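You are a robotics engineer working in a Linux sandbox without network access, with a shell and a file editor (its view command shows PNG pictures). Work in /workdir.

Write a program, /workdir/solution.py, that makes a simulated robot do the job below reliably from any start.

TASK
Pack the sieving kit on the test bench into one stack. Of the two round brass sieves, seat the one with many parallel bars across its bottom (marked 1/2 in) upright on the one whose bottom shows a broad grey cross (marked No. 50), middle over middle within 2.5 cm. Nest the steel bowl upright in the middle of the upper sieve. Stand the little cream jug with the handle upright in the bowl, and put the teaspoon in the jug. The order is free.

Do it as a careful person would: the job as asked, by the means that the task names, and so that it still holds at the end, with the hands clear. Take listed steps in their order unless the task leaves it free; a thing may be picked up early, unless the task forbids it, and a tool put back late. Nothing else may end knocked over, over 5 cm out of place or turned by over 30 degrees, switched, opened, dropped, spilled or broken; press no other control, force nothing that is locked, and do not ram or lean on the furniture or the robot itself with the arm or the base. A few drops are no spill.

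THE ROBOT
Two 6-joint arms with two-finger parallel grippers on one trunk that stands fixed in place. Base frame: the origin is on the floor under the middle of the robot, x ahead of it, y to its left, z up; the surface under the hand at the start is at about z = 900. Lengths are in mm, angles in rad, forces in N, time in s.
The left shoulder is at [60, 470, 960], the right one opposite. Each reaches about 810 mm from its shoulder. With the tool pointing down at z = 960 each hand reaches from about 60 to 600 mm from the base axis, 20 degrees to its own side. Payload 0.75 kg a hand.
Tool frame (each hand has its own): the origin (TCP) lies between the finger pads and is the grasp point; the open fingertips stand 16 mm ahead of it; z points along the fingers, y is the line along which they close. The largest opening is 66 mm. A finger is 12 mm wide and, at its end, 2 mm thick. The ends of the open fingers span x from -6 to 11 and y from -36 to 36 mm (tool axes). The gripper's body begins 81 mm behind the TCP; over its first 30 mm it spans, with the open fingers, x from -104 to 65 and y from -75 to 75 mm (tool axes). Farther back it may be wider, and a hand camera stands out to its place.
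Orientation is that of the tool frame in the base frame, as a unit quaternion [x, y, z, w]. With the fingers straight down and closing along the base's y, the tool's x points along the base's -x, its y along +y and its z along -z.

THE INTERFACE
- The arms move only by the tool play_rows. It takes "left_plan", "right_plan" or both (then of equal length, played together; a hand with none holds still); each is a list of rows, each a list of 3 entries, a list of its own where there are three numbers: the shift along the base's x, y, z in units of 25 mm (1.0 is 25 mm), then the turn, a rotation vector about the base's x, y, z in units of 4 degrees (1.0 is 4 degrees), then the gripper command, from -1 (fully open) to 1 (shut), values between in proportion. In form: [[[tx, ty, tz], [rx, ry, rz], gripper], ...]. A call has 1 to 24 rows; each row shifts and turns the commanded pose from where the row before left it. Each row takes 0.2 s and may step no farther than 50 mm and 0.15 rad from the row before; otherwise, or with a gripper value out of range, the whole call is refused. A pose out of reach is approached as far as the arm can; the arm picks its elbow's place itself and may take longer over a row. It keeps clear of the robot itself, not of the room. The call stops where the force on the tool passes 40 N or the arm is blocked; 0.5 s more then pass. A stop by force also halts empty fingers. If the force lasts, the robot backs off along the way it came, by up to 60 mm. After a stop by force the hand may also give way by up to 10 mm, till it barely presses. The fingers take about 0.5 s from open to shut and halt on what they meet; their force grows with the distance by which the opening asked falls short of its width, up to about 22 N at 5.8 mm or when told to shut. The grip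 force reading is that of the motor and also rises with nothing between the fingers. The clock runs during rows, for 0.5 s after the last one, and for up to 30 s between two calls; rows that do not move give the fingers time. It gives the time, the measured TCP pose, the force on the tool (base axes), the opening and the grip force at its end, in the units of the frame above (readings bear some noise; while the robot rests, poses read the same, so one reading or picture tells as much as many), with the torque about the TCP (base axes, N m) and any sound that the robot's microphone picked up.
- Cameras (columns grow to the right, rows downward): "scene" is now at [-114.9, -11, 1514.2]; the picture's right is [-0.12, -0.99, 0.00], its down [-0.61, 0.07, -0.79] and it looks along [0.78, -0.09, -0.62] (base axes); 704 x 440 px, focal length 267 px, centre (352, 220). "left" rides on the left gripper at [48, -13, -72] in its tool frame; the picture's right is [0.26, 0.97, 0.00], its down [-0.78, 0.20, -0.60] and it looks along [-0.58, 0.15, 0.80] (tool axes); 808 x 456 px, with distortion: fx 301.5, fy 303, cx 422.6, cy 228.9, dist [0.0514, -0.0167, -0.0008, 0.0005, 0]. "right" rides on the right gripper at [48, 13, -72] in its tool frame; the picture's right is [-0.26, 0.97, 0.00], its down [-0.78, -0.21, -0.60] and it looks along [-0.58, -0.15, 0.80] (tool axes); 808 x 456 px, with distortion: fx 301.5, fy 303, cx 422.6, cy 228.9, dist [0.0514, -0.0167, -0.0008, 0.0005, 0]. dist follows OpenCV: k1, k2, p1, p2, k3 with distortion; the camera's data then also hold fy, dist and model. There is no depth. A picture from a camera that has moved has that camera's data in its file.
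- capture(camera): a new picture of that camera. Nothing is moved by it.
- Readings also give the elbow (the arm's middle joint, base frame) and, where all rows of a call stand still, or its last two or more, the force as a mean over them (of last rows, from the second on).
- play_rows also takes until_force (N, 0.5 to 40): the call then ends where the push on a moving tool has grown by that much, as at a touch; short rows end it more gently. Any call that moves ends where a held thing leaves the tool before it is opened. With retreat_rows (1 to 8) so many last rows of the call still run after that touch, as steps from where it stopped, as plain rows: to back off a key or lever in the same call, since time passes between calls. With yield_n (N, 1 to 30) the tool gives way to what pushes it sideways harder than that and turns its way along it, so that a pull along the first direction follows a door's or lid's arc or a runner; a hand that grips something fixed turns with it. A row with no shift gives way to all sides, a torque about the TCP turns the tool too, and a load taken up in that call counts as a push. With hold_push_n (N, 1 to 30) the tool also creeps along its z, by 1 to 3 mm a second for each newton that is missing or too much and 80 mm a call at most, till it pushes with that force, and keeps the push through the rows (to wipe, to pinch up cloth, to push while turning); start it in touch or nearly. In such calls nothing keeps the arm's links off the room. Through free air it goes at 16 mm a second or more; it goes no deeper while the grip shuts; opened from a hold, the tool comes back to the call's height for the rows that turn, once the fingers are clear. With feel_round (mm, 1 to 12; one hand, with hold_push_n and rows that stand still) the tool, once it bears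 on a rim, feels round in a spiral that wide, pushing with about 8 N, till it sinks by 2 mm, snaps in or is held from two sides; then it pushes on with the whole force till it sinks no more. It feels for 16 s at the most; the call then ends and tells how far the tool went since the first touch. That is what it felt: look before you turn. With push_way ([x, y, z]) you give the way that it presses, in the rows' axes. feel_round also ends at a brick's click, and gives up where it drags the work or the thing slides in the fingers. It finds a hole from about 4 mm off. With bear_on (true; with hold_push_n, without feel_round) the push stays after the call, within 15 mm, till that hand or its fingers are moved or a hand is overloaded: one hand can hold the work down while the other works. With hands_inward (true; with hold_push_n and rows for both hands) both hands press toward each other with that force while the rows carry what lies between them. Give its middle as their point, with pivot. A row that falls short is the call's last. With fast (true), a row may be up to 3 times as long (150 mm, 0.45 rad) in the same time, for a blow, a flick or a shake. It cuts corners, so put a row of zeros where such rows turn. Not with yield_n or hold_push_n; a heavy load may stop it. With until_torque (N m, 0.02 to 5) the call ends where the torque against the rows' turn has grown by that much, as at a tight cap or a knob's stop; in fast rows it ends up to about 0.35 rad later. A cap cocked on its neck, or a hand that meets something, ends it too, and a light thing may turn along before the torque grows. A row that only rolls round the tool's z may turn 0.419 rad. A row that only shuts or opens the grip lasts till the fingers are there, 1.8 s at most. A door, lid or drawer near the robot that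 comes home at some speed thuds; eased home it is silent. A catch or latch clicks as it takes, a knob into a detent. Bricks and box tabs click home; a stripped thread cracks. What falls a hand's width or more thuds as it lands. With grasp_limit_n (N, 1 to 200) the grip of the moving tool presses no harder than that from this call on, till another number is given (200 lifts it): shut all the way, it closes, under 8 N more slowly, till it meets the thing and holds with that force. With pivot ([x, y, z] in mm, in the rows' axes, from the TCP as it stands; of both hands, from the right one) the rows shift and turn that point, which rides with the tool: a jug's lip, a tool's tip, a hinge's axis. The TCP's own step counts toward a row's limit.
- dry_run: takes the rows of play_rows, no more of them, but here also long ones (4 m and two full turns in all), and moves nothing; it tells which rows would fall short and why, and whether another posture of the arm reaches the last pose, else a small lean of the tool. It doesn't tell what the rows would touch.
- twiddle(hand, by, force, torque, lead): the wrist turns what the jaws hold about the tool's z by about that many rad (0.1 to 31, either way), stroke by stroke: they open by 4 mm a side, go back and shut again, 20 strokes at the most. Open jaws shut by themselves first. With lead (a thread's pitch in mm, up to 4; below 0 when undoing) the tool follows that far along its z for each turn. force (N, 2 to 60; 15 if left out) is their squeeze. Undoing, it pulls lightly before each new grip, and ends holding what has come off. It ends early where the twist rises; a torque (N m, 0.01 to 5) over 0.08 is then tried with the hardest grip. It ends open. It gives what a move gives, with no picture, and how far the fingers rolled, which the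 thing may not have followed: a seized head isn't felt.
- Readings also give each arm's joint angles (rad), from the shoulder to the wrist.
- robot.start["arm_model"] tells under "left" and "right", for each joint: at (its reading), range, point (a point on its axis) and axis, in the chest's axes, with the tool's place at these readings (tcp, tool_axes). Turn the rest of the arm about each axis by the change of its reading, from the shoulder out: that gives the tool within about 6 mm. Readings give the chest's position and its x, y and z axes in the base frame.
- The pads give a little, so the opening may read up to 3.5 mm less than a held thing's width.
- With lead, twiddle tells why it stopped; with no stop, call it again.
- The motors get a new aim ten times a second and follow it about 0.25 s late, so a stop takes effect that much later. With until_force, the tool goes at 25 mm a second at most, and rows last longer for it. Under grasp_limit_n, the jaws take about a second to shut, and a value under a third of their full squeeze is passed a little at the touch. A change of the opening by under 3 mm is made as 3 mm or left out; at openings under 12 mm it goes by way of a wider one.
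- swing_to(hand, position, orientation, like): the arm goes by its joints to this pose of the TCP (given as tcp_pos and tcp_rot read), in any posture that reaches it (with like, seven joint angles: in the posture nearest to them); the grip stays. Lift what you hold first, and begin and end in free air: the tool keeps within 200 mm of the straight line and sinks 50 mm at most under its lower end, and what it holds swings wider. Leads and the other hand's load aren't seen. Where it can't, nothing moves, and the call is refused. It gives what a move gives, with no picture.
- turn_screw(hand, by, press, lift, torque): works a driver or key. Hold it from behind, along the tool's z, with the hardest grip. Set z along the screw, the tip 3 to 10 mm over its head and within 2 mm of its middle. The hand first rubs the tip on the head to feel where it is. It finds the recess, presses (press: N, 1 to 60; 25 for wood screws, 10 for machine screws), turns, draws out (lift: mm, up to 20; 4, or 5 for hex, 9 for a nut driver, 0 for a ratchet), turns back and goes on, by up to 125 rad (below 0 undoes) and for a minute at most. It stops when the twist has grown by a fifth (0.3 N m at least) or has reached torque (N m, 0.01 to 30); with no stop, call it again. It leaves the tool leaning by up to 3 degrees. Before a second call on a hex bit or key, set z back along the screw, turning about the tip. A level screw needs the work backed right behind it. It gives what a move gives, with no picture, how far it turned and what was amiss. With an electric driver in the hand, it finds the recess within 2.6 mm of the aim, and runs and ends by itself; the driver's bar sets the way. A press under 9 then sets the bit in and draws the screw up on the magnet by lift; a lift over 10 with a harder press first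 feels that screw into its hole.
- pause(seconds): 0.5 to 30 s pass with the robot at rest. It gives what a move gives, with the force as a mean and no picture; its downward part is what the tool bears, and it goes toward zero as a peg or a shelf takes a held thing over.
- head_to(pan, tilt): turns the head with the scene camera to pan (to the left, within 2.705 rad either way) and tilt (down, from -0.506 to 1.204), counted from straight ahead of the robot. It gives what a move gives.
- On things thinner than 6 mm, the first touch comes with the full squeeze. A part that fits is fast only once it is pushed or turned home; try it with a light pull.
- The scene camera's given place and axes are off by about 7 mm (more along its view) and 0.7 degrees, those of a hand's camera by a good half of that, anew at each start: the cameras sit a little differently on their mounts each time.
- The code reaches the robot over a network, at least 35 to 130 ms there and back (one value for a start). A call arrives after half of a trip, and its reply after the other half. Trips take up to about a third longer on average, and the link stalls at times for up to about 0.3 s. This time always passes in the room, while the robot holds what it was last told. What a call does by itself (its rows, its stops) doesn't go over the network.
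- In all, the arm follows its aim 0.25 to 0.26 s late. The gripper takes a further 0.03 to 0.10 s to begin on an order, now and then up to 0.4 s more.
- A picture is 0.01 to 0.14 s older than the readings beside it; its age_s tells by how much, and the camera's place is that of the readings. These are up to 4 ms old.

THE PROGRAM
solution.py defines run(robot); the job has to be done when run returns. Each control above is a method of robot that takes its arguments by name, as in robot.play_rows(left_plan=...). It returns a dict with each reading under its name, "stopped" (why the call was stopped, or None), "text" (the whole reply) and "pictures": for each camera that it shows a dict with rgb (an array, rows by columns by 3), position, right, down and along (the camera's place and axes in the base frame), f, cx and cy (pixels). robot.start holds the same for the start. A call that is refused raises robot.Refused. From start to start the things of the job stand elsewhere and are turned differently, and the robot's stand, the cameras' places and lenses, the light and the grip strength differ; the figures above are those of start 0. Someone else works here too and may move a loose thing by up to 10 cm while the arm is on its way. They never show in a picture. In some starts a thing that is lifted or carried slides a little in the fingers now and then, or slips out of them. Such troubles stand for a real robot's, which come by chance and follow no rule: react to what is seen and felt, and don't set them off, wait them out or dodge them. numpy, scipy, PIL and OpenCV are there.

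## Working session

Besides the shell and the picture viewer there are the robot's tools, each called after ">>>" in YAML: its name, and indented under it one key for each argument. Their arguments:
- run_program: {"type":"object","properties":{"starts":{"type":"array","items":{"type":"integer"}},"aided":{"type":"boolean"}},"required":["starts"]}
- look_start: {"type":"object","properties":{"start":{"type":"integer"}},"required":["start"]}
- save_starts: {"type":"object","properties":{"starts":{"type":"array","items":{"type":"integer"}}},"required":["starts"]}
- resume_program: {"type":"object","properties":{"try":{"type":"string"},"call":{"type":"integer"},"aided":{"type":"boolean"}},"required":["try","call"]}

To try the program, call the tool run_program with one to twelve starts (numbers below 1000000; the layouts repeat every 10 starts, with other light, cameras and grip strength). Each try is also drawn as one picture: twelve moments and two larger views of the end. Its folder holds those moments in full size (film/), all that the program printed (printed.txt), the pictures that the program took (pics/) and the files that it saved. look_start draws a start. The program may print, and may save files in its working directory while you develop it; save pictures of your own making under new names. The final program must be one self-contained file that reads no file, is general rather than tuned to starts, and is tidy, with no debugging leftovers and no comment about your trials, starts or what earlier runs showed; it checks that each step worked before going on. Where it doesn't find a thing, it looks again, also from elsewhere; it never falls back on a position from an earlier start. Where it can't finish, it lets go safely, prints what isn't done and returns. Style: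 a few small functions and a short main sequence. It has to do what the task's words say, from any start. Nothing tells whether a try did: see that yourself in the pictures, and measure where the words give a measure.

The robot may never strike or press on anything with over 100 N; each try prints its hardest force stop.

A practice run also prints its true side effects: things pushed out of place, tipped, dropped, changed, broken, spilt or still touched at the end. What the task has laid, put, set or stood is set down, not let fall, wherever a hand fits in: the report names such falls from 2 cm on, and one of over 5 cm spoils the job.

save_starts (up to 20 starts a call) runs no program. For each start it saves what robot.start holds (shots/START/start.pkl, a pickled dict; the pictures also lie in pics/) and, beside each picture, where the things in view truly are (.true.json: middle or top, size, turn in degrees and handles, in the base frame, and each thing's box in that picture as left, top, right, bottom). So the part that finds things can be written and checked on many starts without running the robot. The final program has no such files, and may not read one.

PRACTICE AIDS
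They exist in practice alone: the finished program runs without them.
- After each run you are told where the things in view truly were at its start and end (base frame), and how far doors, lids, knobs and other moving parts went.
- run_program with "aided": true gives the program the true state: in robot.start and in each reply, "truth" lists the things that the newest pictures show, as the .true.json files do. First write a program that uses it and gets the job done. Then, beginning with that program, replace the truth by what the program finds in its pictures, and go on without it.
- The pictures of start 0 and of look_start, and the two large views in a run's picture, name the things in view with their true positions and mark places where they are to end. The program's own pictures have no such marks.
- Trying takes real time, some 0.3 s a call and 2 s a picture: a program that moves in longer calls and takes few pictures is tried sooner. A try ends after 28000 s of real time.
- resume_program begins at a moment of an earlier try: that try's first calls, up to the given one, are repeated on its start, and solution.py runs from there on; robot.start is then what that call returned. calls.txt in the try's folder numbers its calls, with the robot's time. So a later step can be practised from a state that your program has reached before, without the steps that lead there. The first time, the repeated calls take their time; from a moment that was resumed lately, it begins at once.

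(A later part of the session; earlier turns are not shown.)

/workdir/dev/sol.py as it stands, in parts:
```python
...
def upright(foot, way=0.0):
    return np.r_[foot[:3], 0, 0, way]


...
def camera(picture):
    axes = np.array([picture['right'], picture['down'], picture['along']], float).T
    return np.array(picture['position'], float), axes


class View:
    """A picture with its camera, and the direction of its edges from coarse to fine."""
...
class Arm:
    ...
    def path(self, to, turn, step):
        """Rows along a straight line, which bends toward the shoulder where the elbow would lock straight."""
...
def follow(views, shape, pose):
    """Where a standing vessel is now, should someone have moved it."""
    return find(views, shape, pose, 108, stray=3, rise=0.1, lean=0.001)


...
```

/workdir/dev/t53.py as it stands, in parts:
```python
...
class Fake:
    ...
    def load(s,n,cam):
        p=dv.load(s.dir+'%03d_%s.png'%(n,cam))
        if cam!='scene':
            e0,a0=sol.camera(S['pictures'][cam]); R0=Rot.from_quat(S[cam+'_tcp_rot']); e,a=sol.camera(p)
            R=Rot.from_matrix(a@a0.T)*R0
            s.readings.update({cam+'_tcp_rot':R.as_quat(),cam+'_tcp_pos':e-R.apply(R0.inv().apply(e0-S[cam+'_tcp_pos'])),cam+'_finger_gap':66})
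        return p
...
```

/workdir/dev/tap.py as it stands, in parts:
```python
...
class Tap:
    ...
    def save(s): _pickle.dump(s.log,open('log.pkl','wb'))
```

View /workdir/runs/098_start268/film.png

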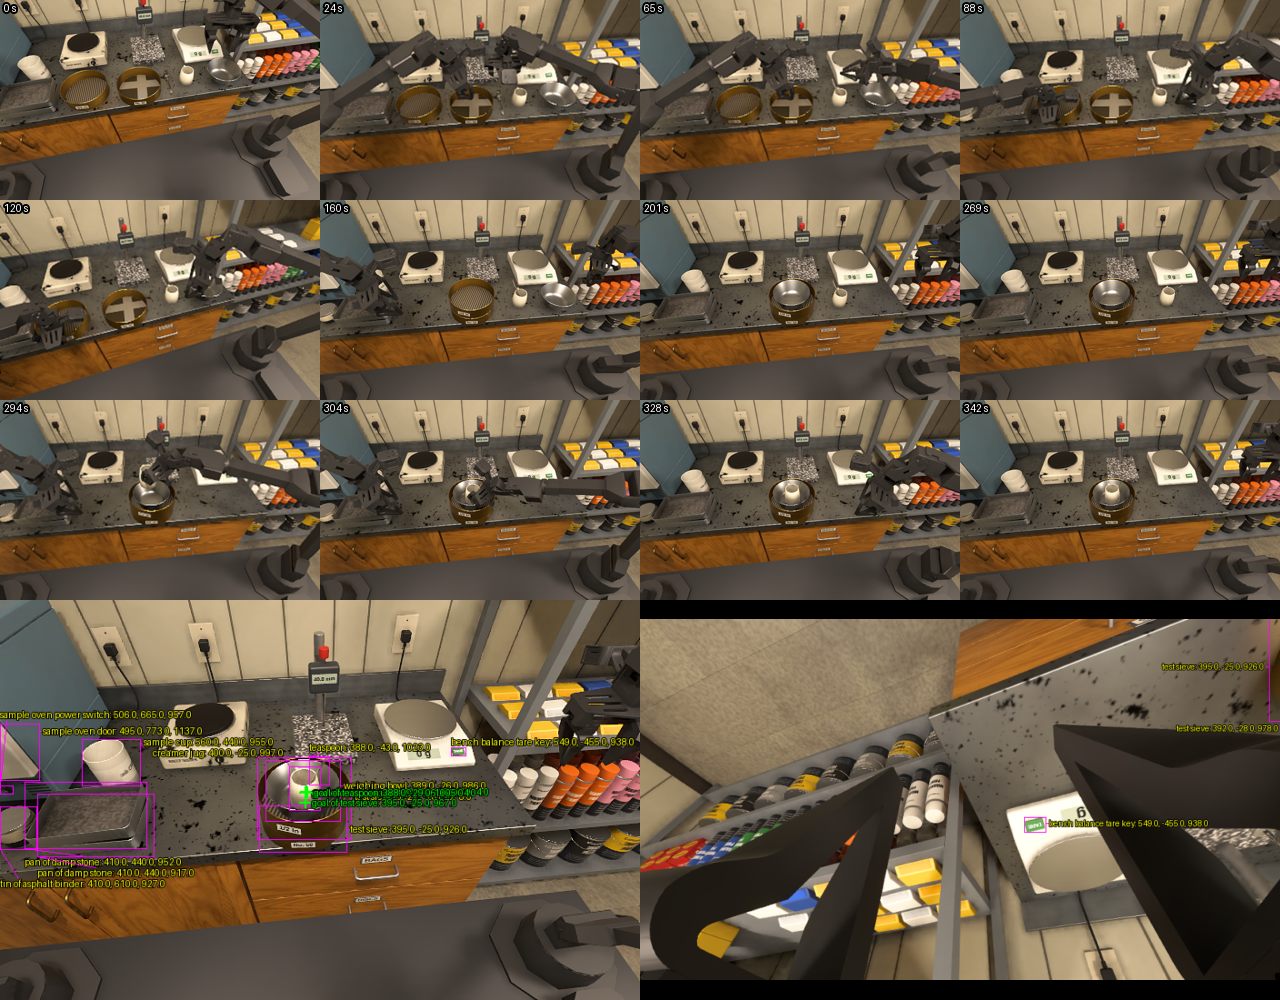

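>>> run_program:
  starts: [269,270,271,272,273,274]

```text
start 269: the program ran to its end; ended at 328 s after 226 calls; force stops 0; side effects: none; picture: runs/099_start269/film.png
truly, at the start (base frame, mm): test sieve middle [515.0, 219.0, 926.0], turned -3.0 degrees; test sieve middle [492.0, -19.0, 926.0], turned -82.0 degrees; weighing bowl middle [458.0, -425.0, 930.0], turned 93.0 degrees; creamer jug middle [462.0, -250.0, 937.0], turned 0.0 degrees; teaspoon middle [460.0, -165.0, 907.0], turned 0.0 degrees; pan of damp stone middle [460.0, 440.0, 952.0], turned -87.0 degrees; pan of damp stone middle [460.0, 440.0, 917.0], turned -90.0 degrees; tin of asphalt binder middle [460.0, 610.0, 927.0], turned 0.0 degrees; asphalt core middle [460.0, 720.0, 931.0], turned 0.0 degrees; sample cup middle [610.0, 440.0, 955.0], turned 0.0 degrees; sample oven power switch middle [556.0, 665.0, 957.0], turned to -12.0 degrees (shut -12.0, open 12.0); sample oven door middle [545.0, 773.0, 1137.0], turned to 0.0 degrees (shut 0.0, open 110.0)
truly, at the end (base frame, mm): test sieve middle [491.0, -23.0, 978.0], turned -1.0 degrees; test sieve middle [492.0, -19.0, 926.0], turned -82.0 degrees; weighing bowl middle [493.0, -19.0, 986.0], turned 113.0 degrees; creamer jug middle [501.0, -17.0, 997.0], turned 5.0 degrees; teaspoon middle [474.0, -25.0, 1023.0], turned 38.0 degrees; pan of damp stone middle [460.0, 440.0, 952.0], turned -87.0 degrees; pan of damp stone middle [460.0, 440.0, 917.0], turned -90.0 degrees; tin of asphalt binder middle [460.0, 610.0, 927.0], turned 0.0 degrees; asphalt core middle [460.0, 720.0, 931.0], turned 0.0 degrees; sample oven power switch middle [556.0, 665.0, 957.0], turned to -12.0 degrees (shut -12.0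, open 12.0); sample oven door middle [545.0, 773.0, 1137.0], turned to 0.0 degrees (shut 0.0, open 110.0); sample cup middle [610.0, 440.0, 955.0], turned 0.0 degrees; bench balance tare key middle [599.0, -455.0, 938.0], slid to -0.0 (shut 0.0, open 3.0)
truly, parts that move: sample oven power switch turns from -12 (shut) to 12 (open) degrees: -12 at the start, -12 to -12 on the way, -12 at the end; sample oven door turns from 0 (shut) to 110 (open) degrees: 0 at the start, 0 to 0 on the way, 0 at the end; bench balance tare key slides from 0 (shut) to 3 (open) mm: -0 at the start, -0 to -0 on the way, -0 at the end; hot plate dial turns from 0 (shut) to 140 (open) degrees: 0 at the start, 0 to 0 on the way, 0 at the end; gauge plunger slides from 0 (shut) to 75 (open) mm: -0 at the start, -0 to -0 on the way, -0 at the end; bags drawer slides from 0 (shut) to 368 (open) mm: 0 at the start, 0 to 0 on the way, 0 at the end
Looking again: stopped in row 8 (right hand): the held thing left the tool; the commanded pose is now the measured one

start 270: the program ran to its end; ended at 241 s after 159 calls; force stops 0; side effects: none; picture: runs/099_start270/film.png
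truly, at the start (base frame, mm): test sieve middle [447.0, 255.0, 926.0], turned 179.0 degrees; test sieve middle [450.0, 13.0, 926.0], turned 0.0 degrees; weighing bowl middle [445.0, -297.0, 930.0], turned 0.0 degrees; creamer jug middle [412.0, -200.0, 937.0], turned 0.0 degrees; teaspoon middle [410.0, -115.0, 907.0], turned 0.0 degrees; pan of damp stone middle [410.0, 490.0, 952.0], turned -87.0 degrees; pan of damp stone middle [410.0, 490.0, 917.0], turned -90.0 degrees; tin of asphalt binder middle [410.0, 660.0, 927.0], turned 0.0 degrees; sample cup middle [560.0, 490.0, 955.0], turned 0.0 degrees; asphalt core middle [410.0, 770.0, 931.0], turned 0.0 degrees; sample oven door middle [495.0, 823.0, 1137.0], turned to 0.0 degrees (shut 0.0, open 110.0); gauge plunger middle [655.0, -50.0, 1093.0], slid to -0.0 (shut 0.0, open 75.0); hot plate dial middle [584.0, 235.0, 939.0], turned to 0.0 degrees (shut 0.0, open 140.0)
truly, at the end (base frame, mm): test sieve middle [447.0, 12.0, 978.0], turned 132.0 degrees; test sieve middle [450.0, 13.0, 926.0], turned 0.0 degrees; weighing bowl middle [444.0, 16.0, 986.0], turned 3.0 degrees; creamer jug middle [451.0, 23.0, 997.0], turned 19.0 degrees; teaspoon middle [446.0, 32.0, 1022.0], turned -111.0 degrees; pan of damp stone middle [410.0, 490.0, 952.0], turned -87.0 degrees; pan of damp stone middle [410.0, 490.0, 917.0], turned -90.0 degrees; tin of asphalt binder middle [410.0, 660.0, 927.0], turned 0.0 degrees; bench balance tare key middle [549.0, -405.0, 938.0], slid to -0.0 (shut 0.0, open 3.0); sample cup middle [560.0, 490.0, 955.0], turned 0.0 degrees; asphalt core middle [410.0, 770.0, 931.0], turned 0.0 degrees; sample oven door middle [495.0, 823.0, 1137.0], turned to 0.0 degrees (shut 0.0,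 open 110.0)
truly, parts that move: sample oven door turns from 0 (shut) to 110 (open) degrees: 0 at the start, 0 to 0 on the way, 0 at the end; gauge plunger slides from 0 (shut) to 75 (open) mm: -0 at the start, -0 to -0 on the way, -0 at the end; hot plate dial turns from 0 (shut) to 140 (open) degrees: 0 at the start, 0 to 0 on the way, 0 at the end; bench balance tare key slides from 0 (shut) to 3 (open) mm: -0 at the start, -0 to -0 on the way, -0 at the end; bags drawer slides from 0 (shut) to 368 (open) mm: 0 at the start, 0 to 0 on the way, 0 at the end; sample oven power switch turns from -12 (shut) to 12 (open) degrees: -12 at the start, -12 to -12 on the way, -12 at the end

start 271: the program ran to its end; ended at 299 s after 197 calls; force stops 0; side effects: none; picture: runs/099_start271/film.png
truly, at the start (base frame, mm): test sieve middle [427.0, 249.0, 926.0], turned 179.0 degrees; test sieve middle [430.0, 30.0, 926.0], turned 0.0 degrees; weighing bowl middle [400.0, -377.0, 930.0], turned -115.0 degrees; creamer jug middle [381.0, -224.0, 937.0], turned 3.0 degrees; teaspoon middle [410.0, -115.0, 907.0], turned 0.0 degrees; pan of damp stone middle [410.0, 490.0, 952.0], turned -87.0 degrees; pan of damp stone middle [410.0, 490.0, 917.0], turned -90.0 degrees; tin of asphalt binder middle [410.0, 660.0, 927.0], turned 0.0 degrees; sample cup middle [560.0, 490.0, 955.0], turned 0.0 degrees; asphalt core middle [410.0, 770.0, 931.0], turned 0.0 degrees; gauge plunger middle [655.0, -50.0, 1093.0], slid to -0.0 (shut 0.0, open 75.0); bench balance tare key middle [549.0, -405.0, 938.0], slid to -0.0 (shut 0.0, open 3.0); sample oven door middle [495.0, 823.0, 1137.0], turned to 0.0 degrees (shut 0.0, open 110.0); hot plate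 dial middle [584.0, 235.0, 939.0], turned to 0.0 degrees (shut 0.0, open 140.0)
truly, at the end (base frame, mm): test sieve middle [427.0, 25.0, 978.0], turned 152.0 degrees; test sieve middle [430.0, 30.0, 926.0], turned 0.0 degrees; weighing bowl middle [432.0, 29.0, 986.0], turned -94.0 degrees; creamer jug middle [436.0, 38.0, 997.0], turned 60.0 degrees; teaspoon middle [438.0, 41.0, 1023.0], turned -106.0 degrees; pan of damp stone middle [410.0, 490.0, 952.0], turned -87.0 degrees; pan of damp stone middle [410.0, 490.0, 917.0], turned -90.0 degrees; tin of asphalt binder middle [410.0, 660.0, 927.0], turned 0.0 degrees; sample cup middle [560.0, 490.0, 955.0], turned 0.0 degrees; bench balance tare key middle [549.0, -405.0, 938.0], slid to -0.0 (shut 0.0, open 3.0); asphalt core middle [410.0, 770.0, 931.0], turned 0.0 degrees; sample oven door middle [495.0, 823.0, 1137.0], turned to 0.0 degrees (shut 0.0, open 110.0)
truly, parts that move: gauge plunger slides from 0 (shut) to 75 (open) mm: -0 at the start, -0 to -0 on the way, -0 at the end; bench balance tare key slides from 0 (shut) to 3 (open) mm: -0 at the start, -0 to -0 on the way, -0 at the end; sample oven door turns from 0 (shut) to 110 (open) degrees: 0 at the start, 0 to 0 on the way, 0 at the end; hot plate dial turns from 0 (shut) to 140 (open) degrees: 0 at the start, 0 to 0 on the way, 0 at the end; bags drawer slides from 0 (shut) to 368 (open) mm: 0 at the start, 0 to 0 on the way, 0 at the end; sample oven power switch turns from -12 (shut) to 12 (open) degrees: -12 at the start, -12 to -12 on the way, -12 at the end
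Looking again: stopped in row 7 (right hand): the held thing left the tool; the commanded pose is now the measured one

start 272: the program ran to its end; ended at 252 s after 175 calls; force stops 0; side effects: none; picture: runs/099_start272/film.png
truly, at the start (base frame, mm): test sieve middle [480.0, 210.0, 926.0], turned 0.0 degrees; test sieve middle [442.0, -18.0, 926.0], turned -85.0 degrees; weighing bowl middle [438.0, -396.0, 930.0], turned 172.0 degrees; creamer jug middle [394.0, -242.0, 937.0], turned 98.0 degrees; teaspoon middle [460.0, -165.0, 907.0], turned 0.0 degrees; pan of damp stone middle [460.0, 440.0, 952.0], turned -87.0 degrees; pan of damp stone middle [460.0, 440.0, 917.0], turned -90.0 degrees; tin of asphalt binder middle [460.0, 610.0, 927.0], turned 0.0 degrees; asphalt core middle [460.0, 720.0, 931.0], turned 0.0 degrees; sample cup middle [610.0, 440.0, 955.0], turned 0.0 degrees; sample oven power switch middle [556.0, 665.0, 957.0], turned to -12.0 degrees (shut -12.0, open 12.0); sample oven door middle [545.0, 773.0, 1137.0], turned to 0.0 degrees (shut 0.0, open 110.0); gauge plunger middle [705.0, -100.0, 1093.0], slid to -0.0 (shut 0.0, open 75.0)
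truly, at the end (base frame, mm): test sieve middle [442.0, -21.0, 978.0], turned -5.0 degrees; test sieve middle [442.0, -18.0, 926.0], turned -85.0 degrees; weighing bowl middle [437.0, -20.0, 986.0], turned -146.0 degrees; creamer jug middle [434.0, -10.0, 997.0], turned 85.0 degrees; teaspoon middle [440.0, -9.0, 1022.0], turned -125.0 degrees; pan of damp stone middle [460.0, 440.0, 952.0], turned -87.0 degrees; pan of damp stone middle [460.0, 440.0, 917.0], turned -90.0 degrees; tin of asphalt binder middle [460.0, 610.0, 927.0], turned 0.0 degrees; asphalt core middle [460.0, 720.0, 931.0], turned 0.0 degrees; sample oven power switch middle [556.0, 665.0, 957.0], turned to -12.0 degrees (shut -12.0, open 12.0); sample cup middle [610.0, 440.0, 955.0], turned 0.0 degrees; bench balance tare key middle [599.0, -455.0, 938.0], slid to -0.0 (shut 0.0, open 3.0); sample oven door middle [545.0, 773.0, 1137.0], turned to 0.0 degrees (shut 0.0, open 110.0)
truly, parts that move: sample oven power switch turns from -12 (shut) to 12 (open) degrees: -12 at the start, -12 to -12 on the way, -12 at the end; sample oven door turns from 0 (shut) to 110 (open) degrees: 0 at the start, 0 to 0 on the way, 0 at the end; gauge plunger slides from 0 (shut) to 75 (open) mm: -0 at the start, -0 to -0 on the way, -0 at the end; bench balance tare key slides from 0 (shut) to 3 (open) mm: -0 at the start, -0 to -0 on the way, -0 at the end; hot plate dial turns from 0 (shut) to 140 (open) degrees: 0 at the start, 0 to 0 on the way, 0 at the end; bags drawer slides from 0 (shut) to 368 (open) mm: 0 at the start, 0 to 0 on the way, 0 at the end

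start 273: the program ran to its end; ended at 232 s after 159 calls; force stops 0; side effects: none; picture: runs/099_start273/film.png
truly, at the start (base frame, mm): test sieve middle [451.0, 265.0, 926.0], turned -89.0 degrees; test sieve middle [401.0, 28.0, 926.0], turned 98.0 degrees; weighing bowl middle [445.0, -297.0, 930.0], turned 0.0 degrees; creamer jug middle [412.0, -200.0, 937.0], turned 0.0 degrees; teaspoon middle [427.0, -114.0, 907.0], turned -2.0 degrees; pan of damp stone middle [410.0, 490.0, 952.0], turned -87.0 degrees; pan of damp stone middle [410.0, 490.0, 917.0], turned -90.0 degrees; tin of asphalt binder middle [410.0, 660.0, 927.0], turned 0.0 degrees; sample cup middle [560.0, 490.0, 955.0], turned 0.0 degrees; asphalt core middle [410.0, 770.0, 931.0], turned 0.0 degrees; gauge plunger middle [655.0, -50.0, 1093.0], slid to -0.0 (shut 0.0, open 75.0); bench balance tare key middle [549.0, -405.0, 938.0], slid to -0.0 (shut 0.0, open 3.0); sample oven door middle [495.0, 823.0, 1137.0], turned to 0.0 degrees (shut 0.0, open 110.0); hot plate dial middle [584.0, 235.0, 939.0], turned to 0.0 degrees (shut 0.0, open 140.0)
truly, at the end (base frame, mm): test sieve middle [447.0, 30.0, 978.0], turned -109.0 degrees; test sieve middle [447.0, 32.0, 926.0], turned 99.0 degrees; weighing bowl middle [449.0, 31.0, 986.0], turned 13.0 degrees; creamer jug middle [454.0, 38.0, 997.0], turned 20.0 degrees; teaspoon middle [445.0, 50.0, 1023.0], turned -78.0 degrees; pan of damp stone middle [410.0, 490.0, 952.0], turned -87.0 degrees; pan of damp stone middle [410.0, 490.0, 917.0], turned -90.0 degrees; tin of asphalt binder middle [410.0, 660.0, 927.0], turned 0.0 degrees; bench balance tare key middle [549.0, -405.0, 938.0], slid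 to -0.0 (shut 0.0, open 3.0); sample cup middle [560.0, 490.0, 955.0], turned 0.0 degrees; sample oven door middle [495.0, 823.0, 1137.0], turned to 0.0 degrees (shut 0.0, open 110.0)
truly, parts that move: gauge plunger slides from 0 (shut) to 75 (open) mm: -0 at the start, -0 to -0 on the way, -0 at the end; bench balance tare key slides from 0 (shut) to 3 (open) mm: -0 at the start, -0 to -0 on the way, -0 at the end; sample oven door turns from 0 (shut) to 110 (open) degrees: 0 at the start, 0 to 0 on the way, 0 at the end; hot plate dial turns from 0 (shut) to 140 (open) degrees: 0 at the start, 0 to 0 on the way, 0 at the end; bags drawer slides from 0 (shut) to 368 (open) mm: 0 at the start, 0 to 0 on the way, 0 at the end; discs drawer slides from 0 (shut) to 368 (open) mm: 0 at the start, 0 to 0 on the way, 0 at the end; sample oven power switch turns from -12 (shut) to 12 (open) degrees: -12 at the start, -12 to -12 on the way, -12 at the end

start 274: the program ran to its end; ended at 242 s after 159 calls; force stops 0; side effects: none; picture: runs/099_start274/film.png
truly, at the start (base frame, mm): test sieve middle [530.0, 260.0, 926.0], turned 0.0 degrees; test sieve middle [496.0, 23.0, 926.0], turned -87.0 degrees; weighing bowl middle [545.0, -297.0, 930.0], turned 0.0 degrees; creamer jug middle [512.0, -200.0, 937.0], turned 0.0 degrees; teaspoon middle [469.0, -138.0, 907.0], turned 180.0 degrees
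truly, at the end (base frame, mm): test sieve middle [490.0, 22.0, 978.0], turned -29.0 degrees; test sieve middle [496.0, 23.0, 926.0], turned -87.0 degrees; weighing bowl middle [494.0, 25.0, 986.0], turned 5.0 degrees; creamer jug middle [503.0, 29.0, 997.0], turned 20.0 degrees; teaspoon middle [499.0, 38.0, 1022.0], turned -114.0 degrees; pan of damp stone middle [510.0, 490.0, 952.0], turned -87.0 degrees; pan of damp stone middle [510.0, 490.0, 917.0], turned -90.0 degrees; tin of asphalt binder middle [510.0, 660.0, 927.0], turned 0.0 degrees
truly, parts that move: hot plate dial turns from 0 (shut) to 140 (open) degrees: 0 at the start, 0 to 0 on the way, 0 at the end; gauge plunger slides from 0 (shut) to 75 (open) mm: -0 at the start, -0 to -0 on the way, -0 at the end; bench balance tare key slides from 0 (shut) to 3 (open) mm: -0 at the start, -0 to -0 on the way, -0 at the end; bags drawer slides from 0 (shut) to 368 (open) mm: 0 at the start, 0 to 0 on the way, 0 at the end; discs drawer slides from 0 (shut) to 368 (open) mm: 0 at the start, 0 to 0 on the way, 0 at the end; sample oven power switch turns from -12 (shut) to 12 (open) degrees: -12 at the start, -12 to -12 on the way, -12 at the end
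```

```bash
cd /workdir; ls runs/099_start273 runs/099_start273/film; ls runs/099_start273/pics | head -80; head -50 runs/099_start273/calls.txt | cut -c1-200; ls -d runs/*start*3
```

```text
runs/099_start273:
calls.txt
film
film.png
pics
printed.txt
solution.py

runs/099_start273/film:
00_0s.png
01_14s.png
02_42s.png
03_63s.png
04_80s.png
05_89s.png
06_116s.png
07_134s.png
08_158s.png
09_183s.png
10_218s.png
11_232s.png
000_left.json
000_left.png
000_right.json
000_right.png
000_scene.json
000_scene.png
004_scene.json
004_scene.png
007_scene.json
007_scene.png
008_left.json
008_left.png
010_scene.json
010_scene.png
011_left.json
011_left.png
015_scene.json
015_scene.png
016_right.json
016_right.png
020_right.json
020_right.png
025_right.json
025_right.png
040_scene.json
040_scene.png
041_left.json
041_left.png
044_scene.json
044_scene.png
045_left.json
045_left.png
051_scene.json
051_scene.png
052_left.json
052_left.png
058_scene.json
058_scene.png
059_left.json
059_left.png
063_scene.json
063_scene.png
065_scene.json
065_scene.png
066_right.json
066_right.png
070_scene.json
070_scene.png
071_left.json
071_left.png
073_left.json
073_left.png
085_scene.json
085_scene.png
086_right.json
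086_right.png
089_scene.json
089_scene.png
090_right.json
090_right.png
094_scene.json
094_scene.png
095_right.json
095_right.png
105_scene.json
105_scene.png
107_scene.json
107_scene.png
108_left.json
108_left.png
111_scene.json
111_scene.png
112_right.json
112_right.png
114_right.json
114_right.png
126_scene.json
126_scene.png
127_left.json
127_left.png
1 1.2 s play_rows
2 3.4 s play_rows
3 4.5 s head_to
4 4.6 s capture
5 10.7 s play_rows
6 10.7 s capture
7 11.3 s capture
8 14.1 s play_rows
9 14.1 s capture
10 14.9 s capture
11 18.4 s play_rows
12 19.4 s play_rows
13 19.4 s capture
14 20.1 s capture
15 25.6 s play_rows
16 26.3 s play_rows
17 26.4 s capture
18 28.3 s play_rows
19 29.8 s play_rows
20 30.7 s play_rows
21 30.8 s capture
22 32.2 s play_rows
23 33.0 s play_rows
24 36.4 s play_rows
25 37.1 s play_rows
26 40.5 s play_rows
27 42.1 s play_rows
28 44.4 s play_rows
29 45.4 s play_rows
30 50.8 s play_rows
31 51.5 s play_rows
32 52.3 s play_rows
33 52.4 s capture
34 52.4 s capture
35 56.0 s play_rows
36 56.8 s play_rows
37 56.9 s capture
38 57.0 s capture
39 60.0 s play_rows
40 61.2 s play_rows
41 62.6 s play_rows
42 63.7 s play_rows
43 63.8 s capture
44 63.9 s capture
45 67.0 s play_rows
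46 68.1 s play_rows
47 69.7 s play_rows
48 73.9 s play_rows
49 73.9 s capture
50 74.0 s capture
runs/016_start3
runs/019_start103
runs/019_start113
runs/019_start123
runs/020_start43
runs/025_start53
runs/030_start203
runs/063_start213
runs/068_start223
runs/070_start233
runs/076_start243
runs/083_start253
runs/086_start253
runs/092_start253
runs/093_start253
runs/098_start263
runs/099_start273
```

View /workdir/runs/099_start273/film.png

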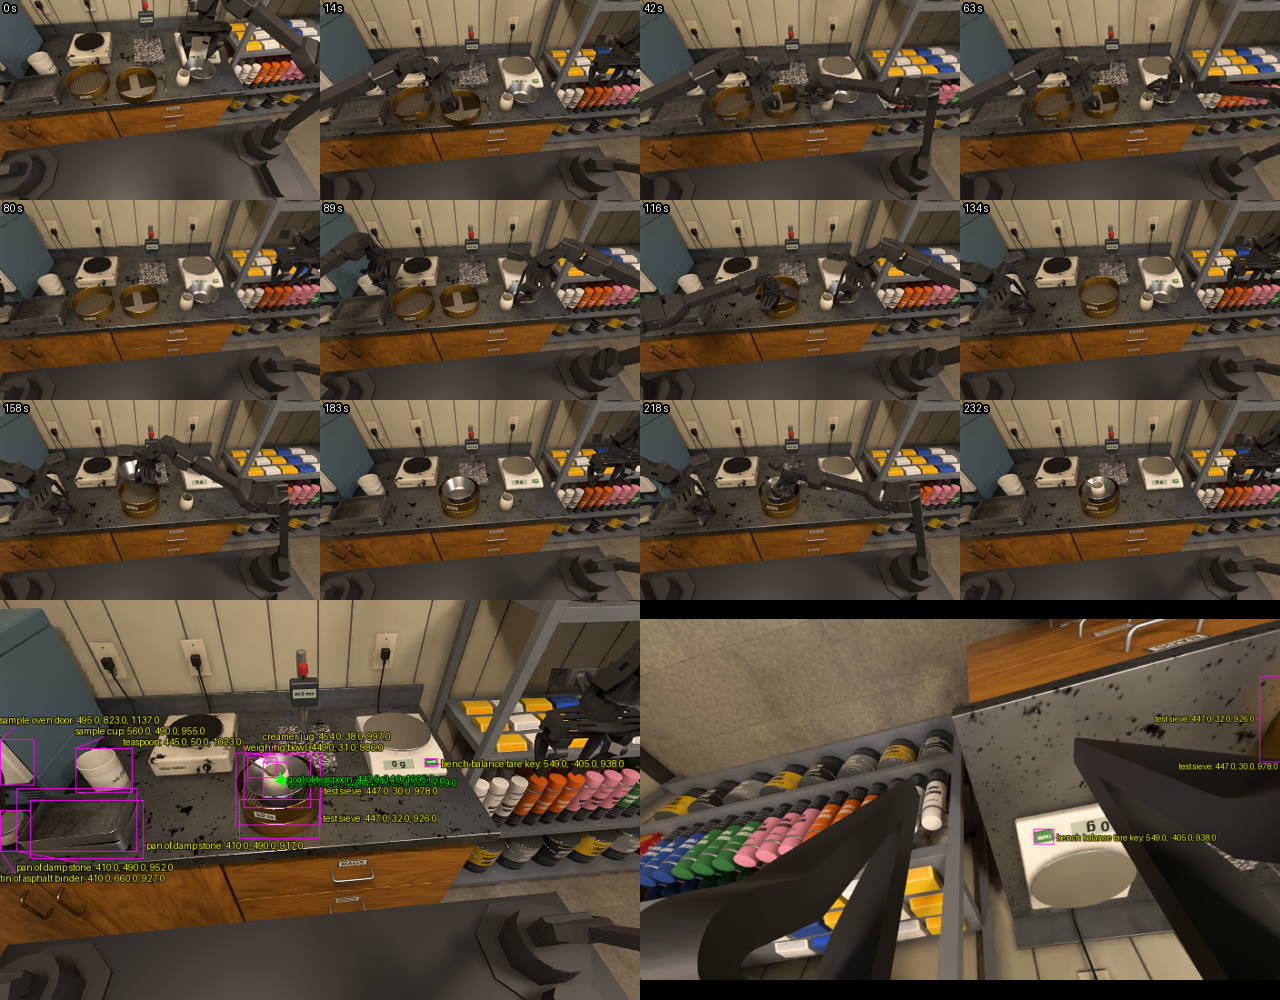

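```bash
cd /workdir; python3 - <<'E'
from PIL import Image, ImageDraw
import json
r='runs/099_start273/pics/'
names=['010_scene','015_scene','040_scene','011_left','016_right','020_right','025_right','041_left']
W,H=560,350
im=Image.new('RGB',(W*3,H*3))
for k,n in enumerate(names):
    p=Image.open(r+n+'.png').convert('RGB')
    if 'scene' in n: p=p.crop((150,90,550,340))
    p=p.resize((W,H)); ImageDraw.Draw(p).text((5,5),n,fill=(255,255,0))
    im.paste(p,(W*(k%3),H*(k//3)))
    j=json.load(open(r+n+'.json')); print(n,[round(x) for x in j['position']])
im.save('/tmp/m.png')
E
```

```text
010_scene [-121, -8, 1502]
015_scene [-121, -8, 1502]
040_scene [-121, -8, 1502]
011_left [243, 113, 1161]
016_right [332, -292, 1109]
020_right [449, -132, 1124]
025_right [428, -132, 1025]
041_left [242, 111, 1160]
```

View /tmp/m.png

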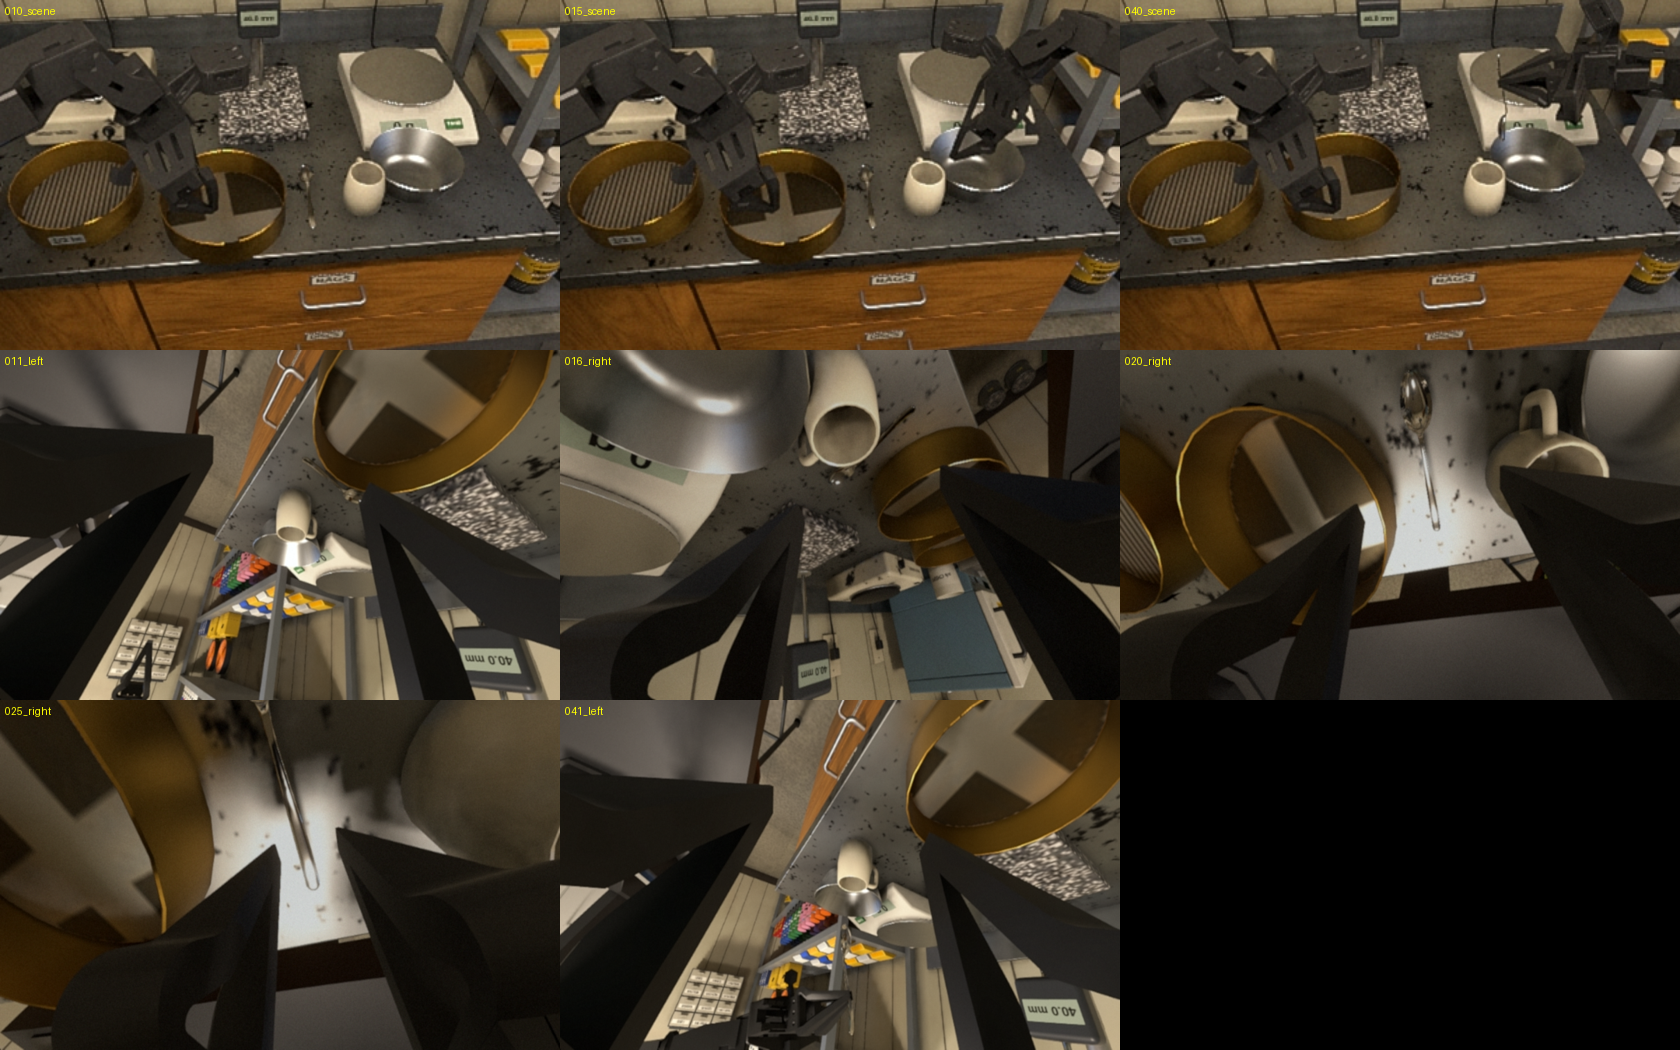

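```bash
cd /workdir; cat dev/tap.py; python3 - <<'E'
import sys,glob,json,os,re
sys.path.insert(0,'dev')
import numpy as np, sol
from PIL import Image
def view(f):
    j=json.load(open(f.replace('.png','.json'))); j['rgb']=np.array(Image.open(f).convert('RGB'))
    return sol.View(j,*sol.camera(j),(2,1.2,0.7,8))
for r in ['030_start203','063_start213','068_start223','070_start233','076_start243','083_start253','098_start263','099_start273']:
    fs=sorted(glob.glob(f'runs/{r}/pics/*_scene.png'))
    out=[]
    p=sol.upright(np.array([401,28,900.]))
    for f in fs[1:10]:
        try:
            p=sol.follow([view(f)],sol.CROSS,p); out.append(f"{os.path.basename(f)[:3]}:{p[0]:.0f},{p[1]:.0f}")
        except Exception as e: out.append('-')
    print(r,' '.join(out))
E
```

```text
import numpy as np
import pickle as _pickle
class Tap:
    jug=False
    def __init__(s,robot,verbose=True):
        s._r=robot; s.start=robot.start; s.Refused=robot.Refused; s.log=[('start',{},{k:v for k,v in robot.start.items() if k!='pictures'})]; s.verbose=verbose; s.truth=robot.start.get('truth'); s.n=0; s.cam='start'; s.t=0
    def __getattr__(s,k):
        def call(**kw):
            r=getattr(s._r,k)(**kw); s.n+=1
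            s.log.append((k,kw,{a:b for a,b in r.items() if a!='pictures'}))
            if k=='capture':
                s.cam=kw['camera']
                if r.get('truth'): s.truth=r['truth']
            if k=='play_rows' and s.verbose:
                for h in('left','right'):
                    if h+'_plan' in kw:
                        P=kw[h+'_plan']; d=np.sum([p[0] for p in P],0)*25
                        extra=[l for l in r['text'].split('\n') if not any(l.startswith(q) for q in('time','left','right','chest','head','stop'))]
                        print(' #%d'%s.n,h[0],'PUSH %.1fs'%(r['time']-s.t) if 'hold_push_n' in kw else 'd',np.round(d).astype(int),'at',np.round(r[h+'_tcp_pos']).astype(int),'F',np.round(r[h+'_contact_force']).astype(int),'gap',r[h+'_finger_gap'],(r['stopped'] or '').split('): ')[-1][:60],extra or '',*([(np.round(t['centre']).astype(int).tolist(),t['tilt']) for t in r.get('truth') or [] if 'jug' in t['name'] or 'spoon' in t['name']] if Tap.jug else []))
            s.t=r.get('time',s.t)
            return r
        return call
    def save(s): _pickle.dump(s.log,open('log.pkl','wb'))
030_start203 004:411,17 007:411,17 010:412,17 014:412,17 038:412,17 042:412,17 049:412,16 057:412,16 062:412,17
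063_start213 004:404,22 007:405,22 010:405,22 014:404,22 043:404,22 045:404,22 048:404,22 052:404,22 070:405,22
068_start223 005:412,23 008:413,23 011:413,23 016:413,23 041:471,10 045:471,10 053:471,10 062:471,10 067:472,9
070_start233 005:394,37 007:394,37 010:394,37 014:394,37 039:394,37 043:394,37 050:394,37 059:394,37 064:394,37
076_start243 005:399,27 007:399,27 011:399,27 034:399,26 036:399,26 040:399,26 055:399,27 059:401,26 064:400,25
083_start253 005:405,9 008:405,9 011:405,9 016:405,9 041:405,9 045:405,9 053:405,9 060:405,9 065:405,9
098_start263 005:398,29 008:398,29 011:398,29 016:399,29 043:457,31 046:457,31 049:456,33 053:456,33 077:456,33
099_start273 004:396,37 007:396,38 010:396,38 015:395,37 040:441,42 044:441,42 051:441,42 058:441,42 063:441,42
```

View /workdir/runs/099_start273/film/02_42s.png

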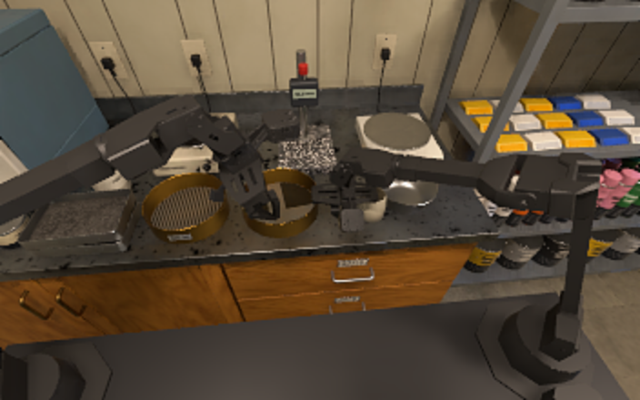

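```bash
cd /workdir; cat > solution.py <<'E'
import sys; sys.path.insert(0,'/workdir/dev')
import numpy as np, sol
class Done(BaseException): pass
class T:
    def __init__(s,r): s._r=r; s.start=r.start; s.Refused=r.Refused; s.n=0
    def __getattr__(s,k):
        def call(**kw):
            r=getattr(s._r,k)(**kw); s.n+=1
            if k=='play_rows' and s.n>13:
                print(s.n,'right tcp',np.round(r['right_tcp_pos']).astype(int),'F',np.round(r['right_contact_force']).astype(int),[np.round(t['centre']).astype(int).tolist() for t in r.get('truth') or [] if 'sieve' in t['name'] and t['centre'][1]<150])
            if s.n>=30: raise Done
            return r
        return call
def run(robot):
    try: sol.run(T(robot))
    except Done: pass
E
```

```text
(no output)
```

>>> run_program:
  starts: [273,263]
  aided: true

```text
start 273: the program ran to its end; ended at 52 s after 30 calls; force stops 0; side effects: teaspoon is still touched; picture: runs/100_start273/film.png
truly, at the start (base frame, mm): test sieve middle [451.0, 265.0, 926.0], turned -89.0 degrees; test sieve middle [401.0, 28.0, 926.0], turned 98.0 degrees; weighing bowl middle [445.0, -297.0, 930.0], turned 0.0 degrees; creamer jug middle [412.0, -200.0, 937.0], turned 0.0 degrees; teaspoon middle [427.0, -114.0, 907.0], turned -2.0 degrees; pan of damp stone middle [410.0, 490.0, 952.0], turned -87.0 degrees; pan of damp stone middle [410.0, 490.0, 917.0], turned -90.0 degrees; tin of asphalt binder middle [410.0, 660.0, 927.0], turned 0.0 degrees; sample cup middle [560.0, 490.0, 955.0], turned 0.0 degrees; asphalt core middle [410.0, 770.0, 931.0], turned 0.0 degrees; gauge plunger middle [655.0, -50.0, 1093.0], slid to -0.0 (shut 0.0, open 75.0); bench balance tare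 key middle [549.0, -405.0, 938.0], slid to -0.0 (shut 0.0, open 3.0); sample oven door middle [495.0, 823.0, 1137.0], turned to 0.0 degrees (shut 0.0, open 110.0); hot plate dial middle [584.0, 235.0, 939.0], turned to 0.0 degrees (shut 0.0, open 140.0)
truly, at the end (base frame, mm): test sieve middle [451.0, 265.0, 926.0], turned -89.0 degrees; test sieve middle [401.0, 28.0, 926.0], turned 98.0 degrees; weighing bowl middle [445.0, -297.0, 930.0], turned 0.0 degrees; creamer jug middle [412.0, -200.0, 937.0], turned 0.0 degrees; teaspoon middle [413.0, -205.0, 1117.0], turned -118.0 degrees; gauge plunger middle [655.0, -50.0, 1093.0], slid to -0.0 (shut 0.0, open 75.0); bench balance tare key middle [549.0, -405.0, 938.0], slid to -0.0 (shut 0.0, open 3.0); bench balance middle [660.0, -340.0, 929.0], turned -90.0 degrees; core height gauge middle [680.0, -50.0, 1040.0], turned -90.0 degrees; hot plate dial middle [584.0, 235.0, 939.0], turned to 0.0 degrees (shut 0.0, open 140.0)
truly, parts that move: gauge plunger slides from 0 (shut) to 75 (open) mm: -0 at the start, -0 to -0 on the way, -0 at the end; bench balance tare key slides from 0 (shut) to 3 (open) mm: -0 at the start, -0 to -0 on the way, -0 at the end; sample oven door turns from 0 (shut) to 110 (open) degrees: 0 at the start, 0 to 0 on the way, 0 at the end; hot plate dial turns from 0 (shut) to 140 (open) degrees: 0 at the start, 0 to 0 on the way, 0 at the end; bags drawer slides from 0 (shut) to 368 (open) mm: 0 at the start, 0 to 0 on the way, 0 at the end; discs drawer slides from 0 (shut) to 368 (open) mm: 0 at the start, 0 to 0 on the way, 0 at the end
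15 right tcp [ 428 -120 1079] F [13 14 11] [[401, 28, 926]]
16 right tcp [ 426 -120 1038] F [15 17  6] [[401, 28, 926]]
18 right tcp [ 398 -121  996] F [14 16  4] [[401, 28, 926]]
19 right tcp [ 396 -120  965] F [2 3 6] [[401, 28, 926]]
20 right tcp [ 396 -119  944] F [-4 -4  2] [[401, 28, 926]]
22 right tcp [ 398 -116  932] F [-5 -7  2] [[401, 28, 926]]
23 right tcp [ 400 -113  925] F [4 2 6] [[401, 28, 926]]
24 right tcp [ 399 -113  916] F [ 1  1 14] [[401, 28, 926]]
25 right tcp [ 399 -113  916] F [1 0 8] [[401, 28, 926]]
26 right tcp [ 399 -116  916] F [-1 -2 11] [[401, 28, 926]]
27 right tcp [ 399 -116  916] F [-2 -2 12] [[401, 28, 926]]
28 right tcp [ 398 -115 1012] F [-2  0 -9] [[401, 28, 926]]
29 right tcp [ 399 -115 1039] F [-1  0 -9] [[401, 28, 926]]
30 right tcp [ 408 -198 1137] F [14  4  6] [[401, 28, 926]]

start 263: the program ran to its end; ended at 54 s after 30 calls; force stops 0; side effects: teaspoon is still touched; picture: runs/100_start263/film.png
truly, at the start (base frame, mm): test sieve middle [451.0, 265.0, 926.0], turned -89.0 degrees; test sieve middle [401.0, 28.0, 926.0], turned 98.0 degrees; weighing bowl middle [445.0, -297.0, 930.0], turned 0.0 degrees; creamer jug middle [412.0, -200.0, 937.0], turned 0.0 degrees; teaspoon middle [427.0, -114.0, 907.0], turned -2.0 degrees; gauge plunger middle [655.0, -50.0, 1093.0], slid to -0.0 (shut 0.0, open 75.0); hot plate dial middle [584.0, 235.0, 939.0], turned to 0.0 degrees (shut 0.0, open 140.0)
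truly, at the end (base frame, mm): test sieve middle [451.0, 265.0, 926.0], turned -89.0 degrees; test sieve middle [401.0, 28.0, 926.0], turned 98.0 degrees; weighing bowl middle [445.0, -297.0, 930.0], turned 0.0 degrees; creamer jug middle [412.0, -200.0, 937.0], turned 0.0 degrees; teaspoon middle [414.0, -207.0, 1115.0], turned -126.0 degrees; gauge plunger middle [655.0, -50.0, 1093.0], slid to -0.0 (shut 0.0, open 75.0); bench balance tare key middle [549.0, -405.0, 938.0], slid to -0.0 (shut 0.0, open 3.0); bench balance middle [660.0, -340.0, 929.0], turned -90.0 degrees; core height gauge middle [680.0, -50.0, 1040.0], turned -90.0 degrees; hot plate dial middle [584.0, 235.0, 939.0], turned to 0.0 degrees (shut 0.0, open 140.0)
truly, parts that move: gauge plunger slides from 0 (shut) to 75 (open) mm: -0 at the start, -0 to -0 on the way, -0 at the end; hot plate dial turns from 0 (shut) to 140 (open) degrees: 0 at the start, 0 to 0 on the way, 0 at the end; sample oven power switch turns from -12 (shut) to 12 (open) degrees: -12 at the start, -12 to -12 on the way, -12 at the end; sample oven door turns from 0 (shut) to 110 (open) degrees: 0 at the start, 0 to 0 on the way, 0 at the end; bench balance tare key slides from 0 (shut) to 3 (open) mm: -0 at the start, -0 to -0 on the way, -0 at the end; bags drawer slides from 0 (shut) to 368 (open) mm: 0 at the start, 0 to 0 on the way, 0 at the end; discs drawer slides from 0 (shut) to 368 (open) mm: 0 at the start, 0 to 0 on the way, 0 at the end
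15 right tcp [ 432 -122 1079] F [12 12  9] [[401, 28, 926]]
16 right tcp [ 428 -125 1034] F [15 16  5] [[401, 28, 926]]
18 right tcp [ 396 -125  995] F [14 14  3] [[401, 28, 926]]
19 right tcp [ 393 -124  959] F [2 3 7] [[401, 28, 926]]
20 right tcp [ 393 -125  939] F [-10 -10   0] [[401, 28, 926]]
22 right tcp [ 396 -117  928] F [ -9 -12   0] [[401, 28, 926]]
23 right tcp [ 399 -113  922] F [-2 -4  4] [[401, 28, 926]]
24 right tcp [ 400 -110  916] F [ 0  0 13] [[401, 28, 926]]
25 right tcp [ 400 -111  916] F [ 9 10 11] [[401, 28, 926]]
26 right tcp [ 400 -114  916] F [ 4  1 10] [[401, 28, 926]]
27 right tcp [ 400 -114  916] F [5 4 9] [[401, 28, 926]]
28 right tcp [ 396 -112 1011] F [ 0  0 -8] [[401, 28, 926]]
29 right tcp [ 399 -112 1036] F [-1  0 -9] [[401, 28, 926]]
30 right tcp [ 408 -201 1134] F [14  2  5] [[401, 28, 926]]
```

```bash
cd /workdir; cat > solution.py <<'E'
def run(robot):
    print('right tcp', robot.start['right_tcp_pos'], 'F', robot.start['right_contact_force'])
E
```

```text
(no output)
```

>>> resume_program:
  try: "099_start273"
  call: 20

```text
start 273: the program ran to its end; ended at 31 s after 0 calls; force stops 0; side effects: none; picture: runs/101_start273/film.png
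truly, at the start (base frame, mm): test sieve middle [451.0, 265.0, 926.0], turned -89.0 degrees; test sieve middle [401.0, 28.0, 926.0], turned 98.0 degrees; weighing bowl middle [445.0, -297.0, 930.0], turned 0.0 degrees; creamer jug middle [412.0, -200.0, 937.0], turned 0.0 degrees; teaspoon middle [427.0, -114.0, 907.0], turned -2.0 degrees; pan of damp stone middle [410.0, 490.0, 952.0], turned -87.0 degrees; pan of damp stone middle [410.0, 490.0, 917.0], turned -90.0 degrees; tin of asphalt binder middle [410.0, 660.0, 927.0], turned 0.0 degrees; sample cup middle [560.0, 490.0, 955.0], turned 0.0 degrees; asphalt core middle [410.0, 770.0, 931.0], turned 0.0 degrees; gauge plunger middle [655.0, -50.0, 1093.0], slid to -0.0 (shut 0.0, open 75.0); bench balance tare key middle [549.0, -405.0, 938.0], slid to -0.0 (shut 0.0, open 3.0); sample oven door middle [495.0, 823.0, 1137.0], turned to 0.0 degrees (shut 0.0, open 110.0); hot plate dial middle [584.0, 235.0, 939.0], turned to 0.0 degrees (shut 0.0, open 140.0)
truly, at the end (base frame, mm): test sieve middle [451.0, 265.0, 926.0], turned -89.0 degrees; test sieve middle [447.0, 32.0, 926.0], turned 99.0 degrees; weighing bowl middle [445.0, -297.0, 930.0], turned 0.0 degrees; creamer jug middle [412.0, -200.0, 937.0], turned 0.0 degrees; teaspoon middle [427.0, -114.0, 907.0], turned -2.0 degrees; bags drawer middle [490.0, -150.0, 696.0], slid to 0.0 (shut 0.0, open 368.0); core height gauge middle [680.0, -50.0, 1040.0], turned -90.0 degrees; gauge plunger middle [655.0, -50.0, 1093.0], slid to -0.0 (shut 0.0, open 75.0); bench balance middle [660.0, -340.0, 929.0], turned -90.0 degrees; hot plate dial middle [584.0, 235.0, 939.0], turned to 0.0 degrees (shut 0.0, open 140.0)
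truly, parts that move: gauge plunger slides from 0 (shut) to 75 (open) mm: -0 at the start, -0 to -0 on the way, -0 at the end; bench balance tare key slides from 0 (shut) to 3 (open) mm: -0 at the start, -0 to -0 on the way, -0 at the end; sample oven door turns from 0 (shut) to 110 (open) degrees: 0 at the start, 0 to 0 on the way, 0 at the end; hot plate dial turns from 0 (shut) to 140 (open) degrees: 0 at the start, 0 to 0 on the way, 0 at the end; bags drawer slides from 0 (shut) to 368 (open) mm: 0 at the start, 0 to 0 on the way, 0 at the end
right tcp [395.0, -118.5, 944.9] F [-6.6, -5.3, 0.4]
```

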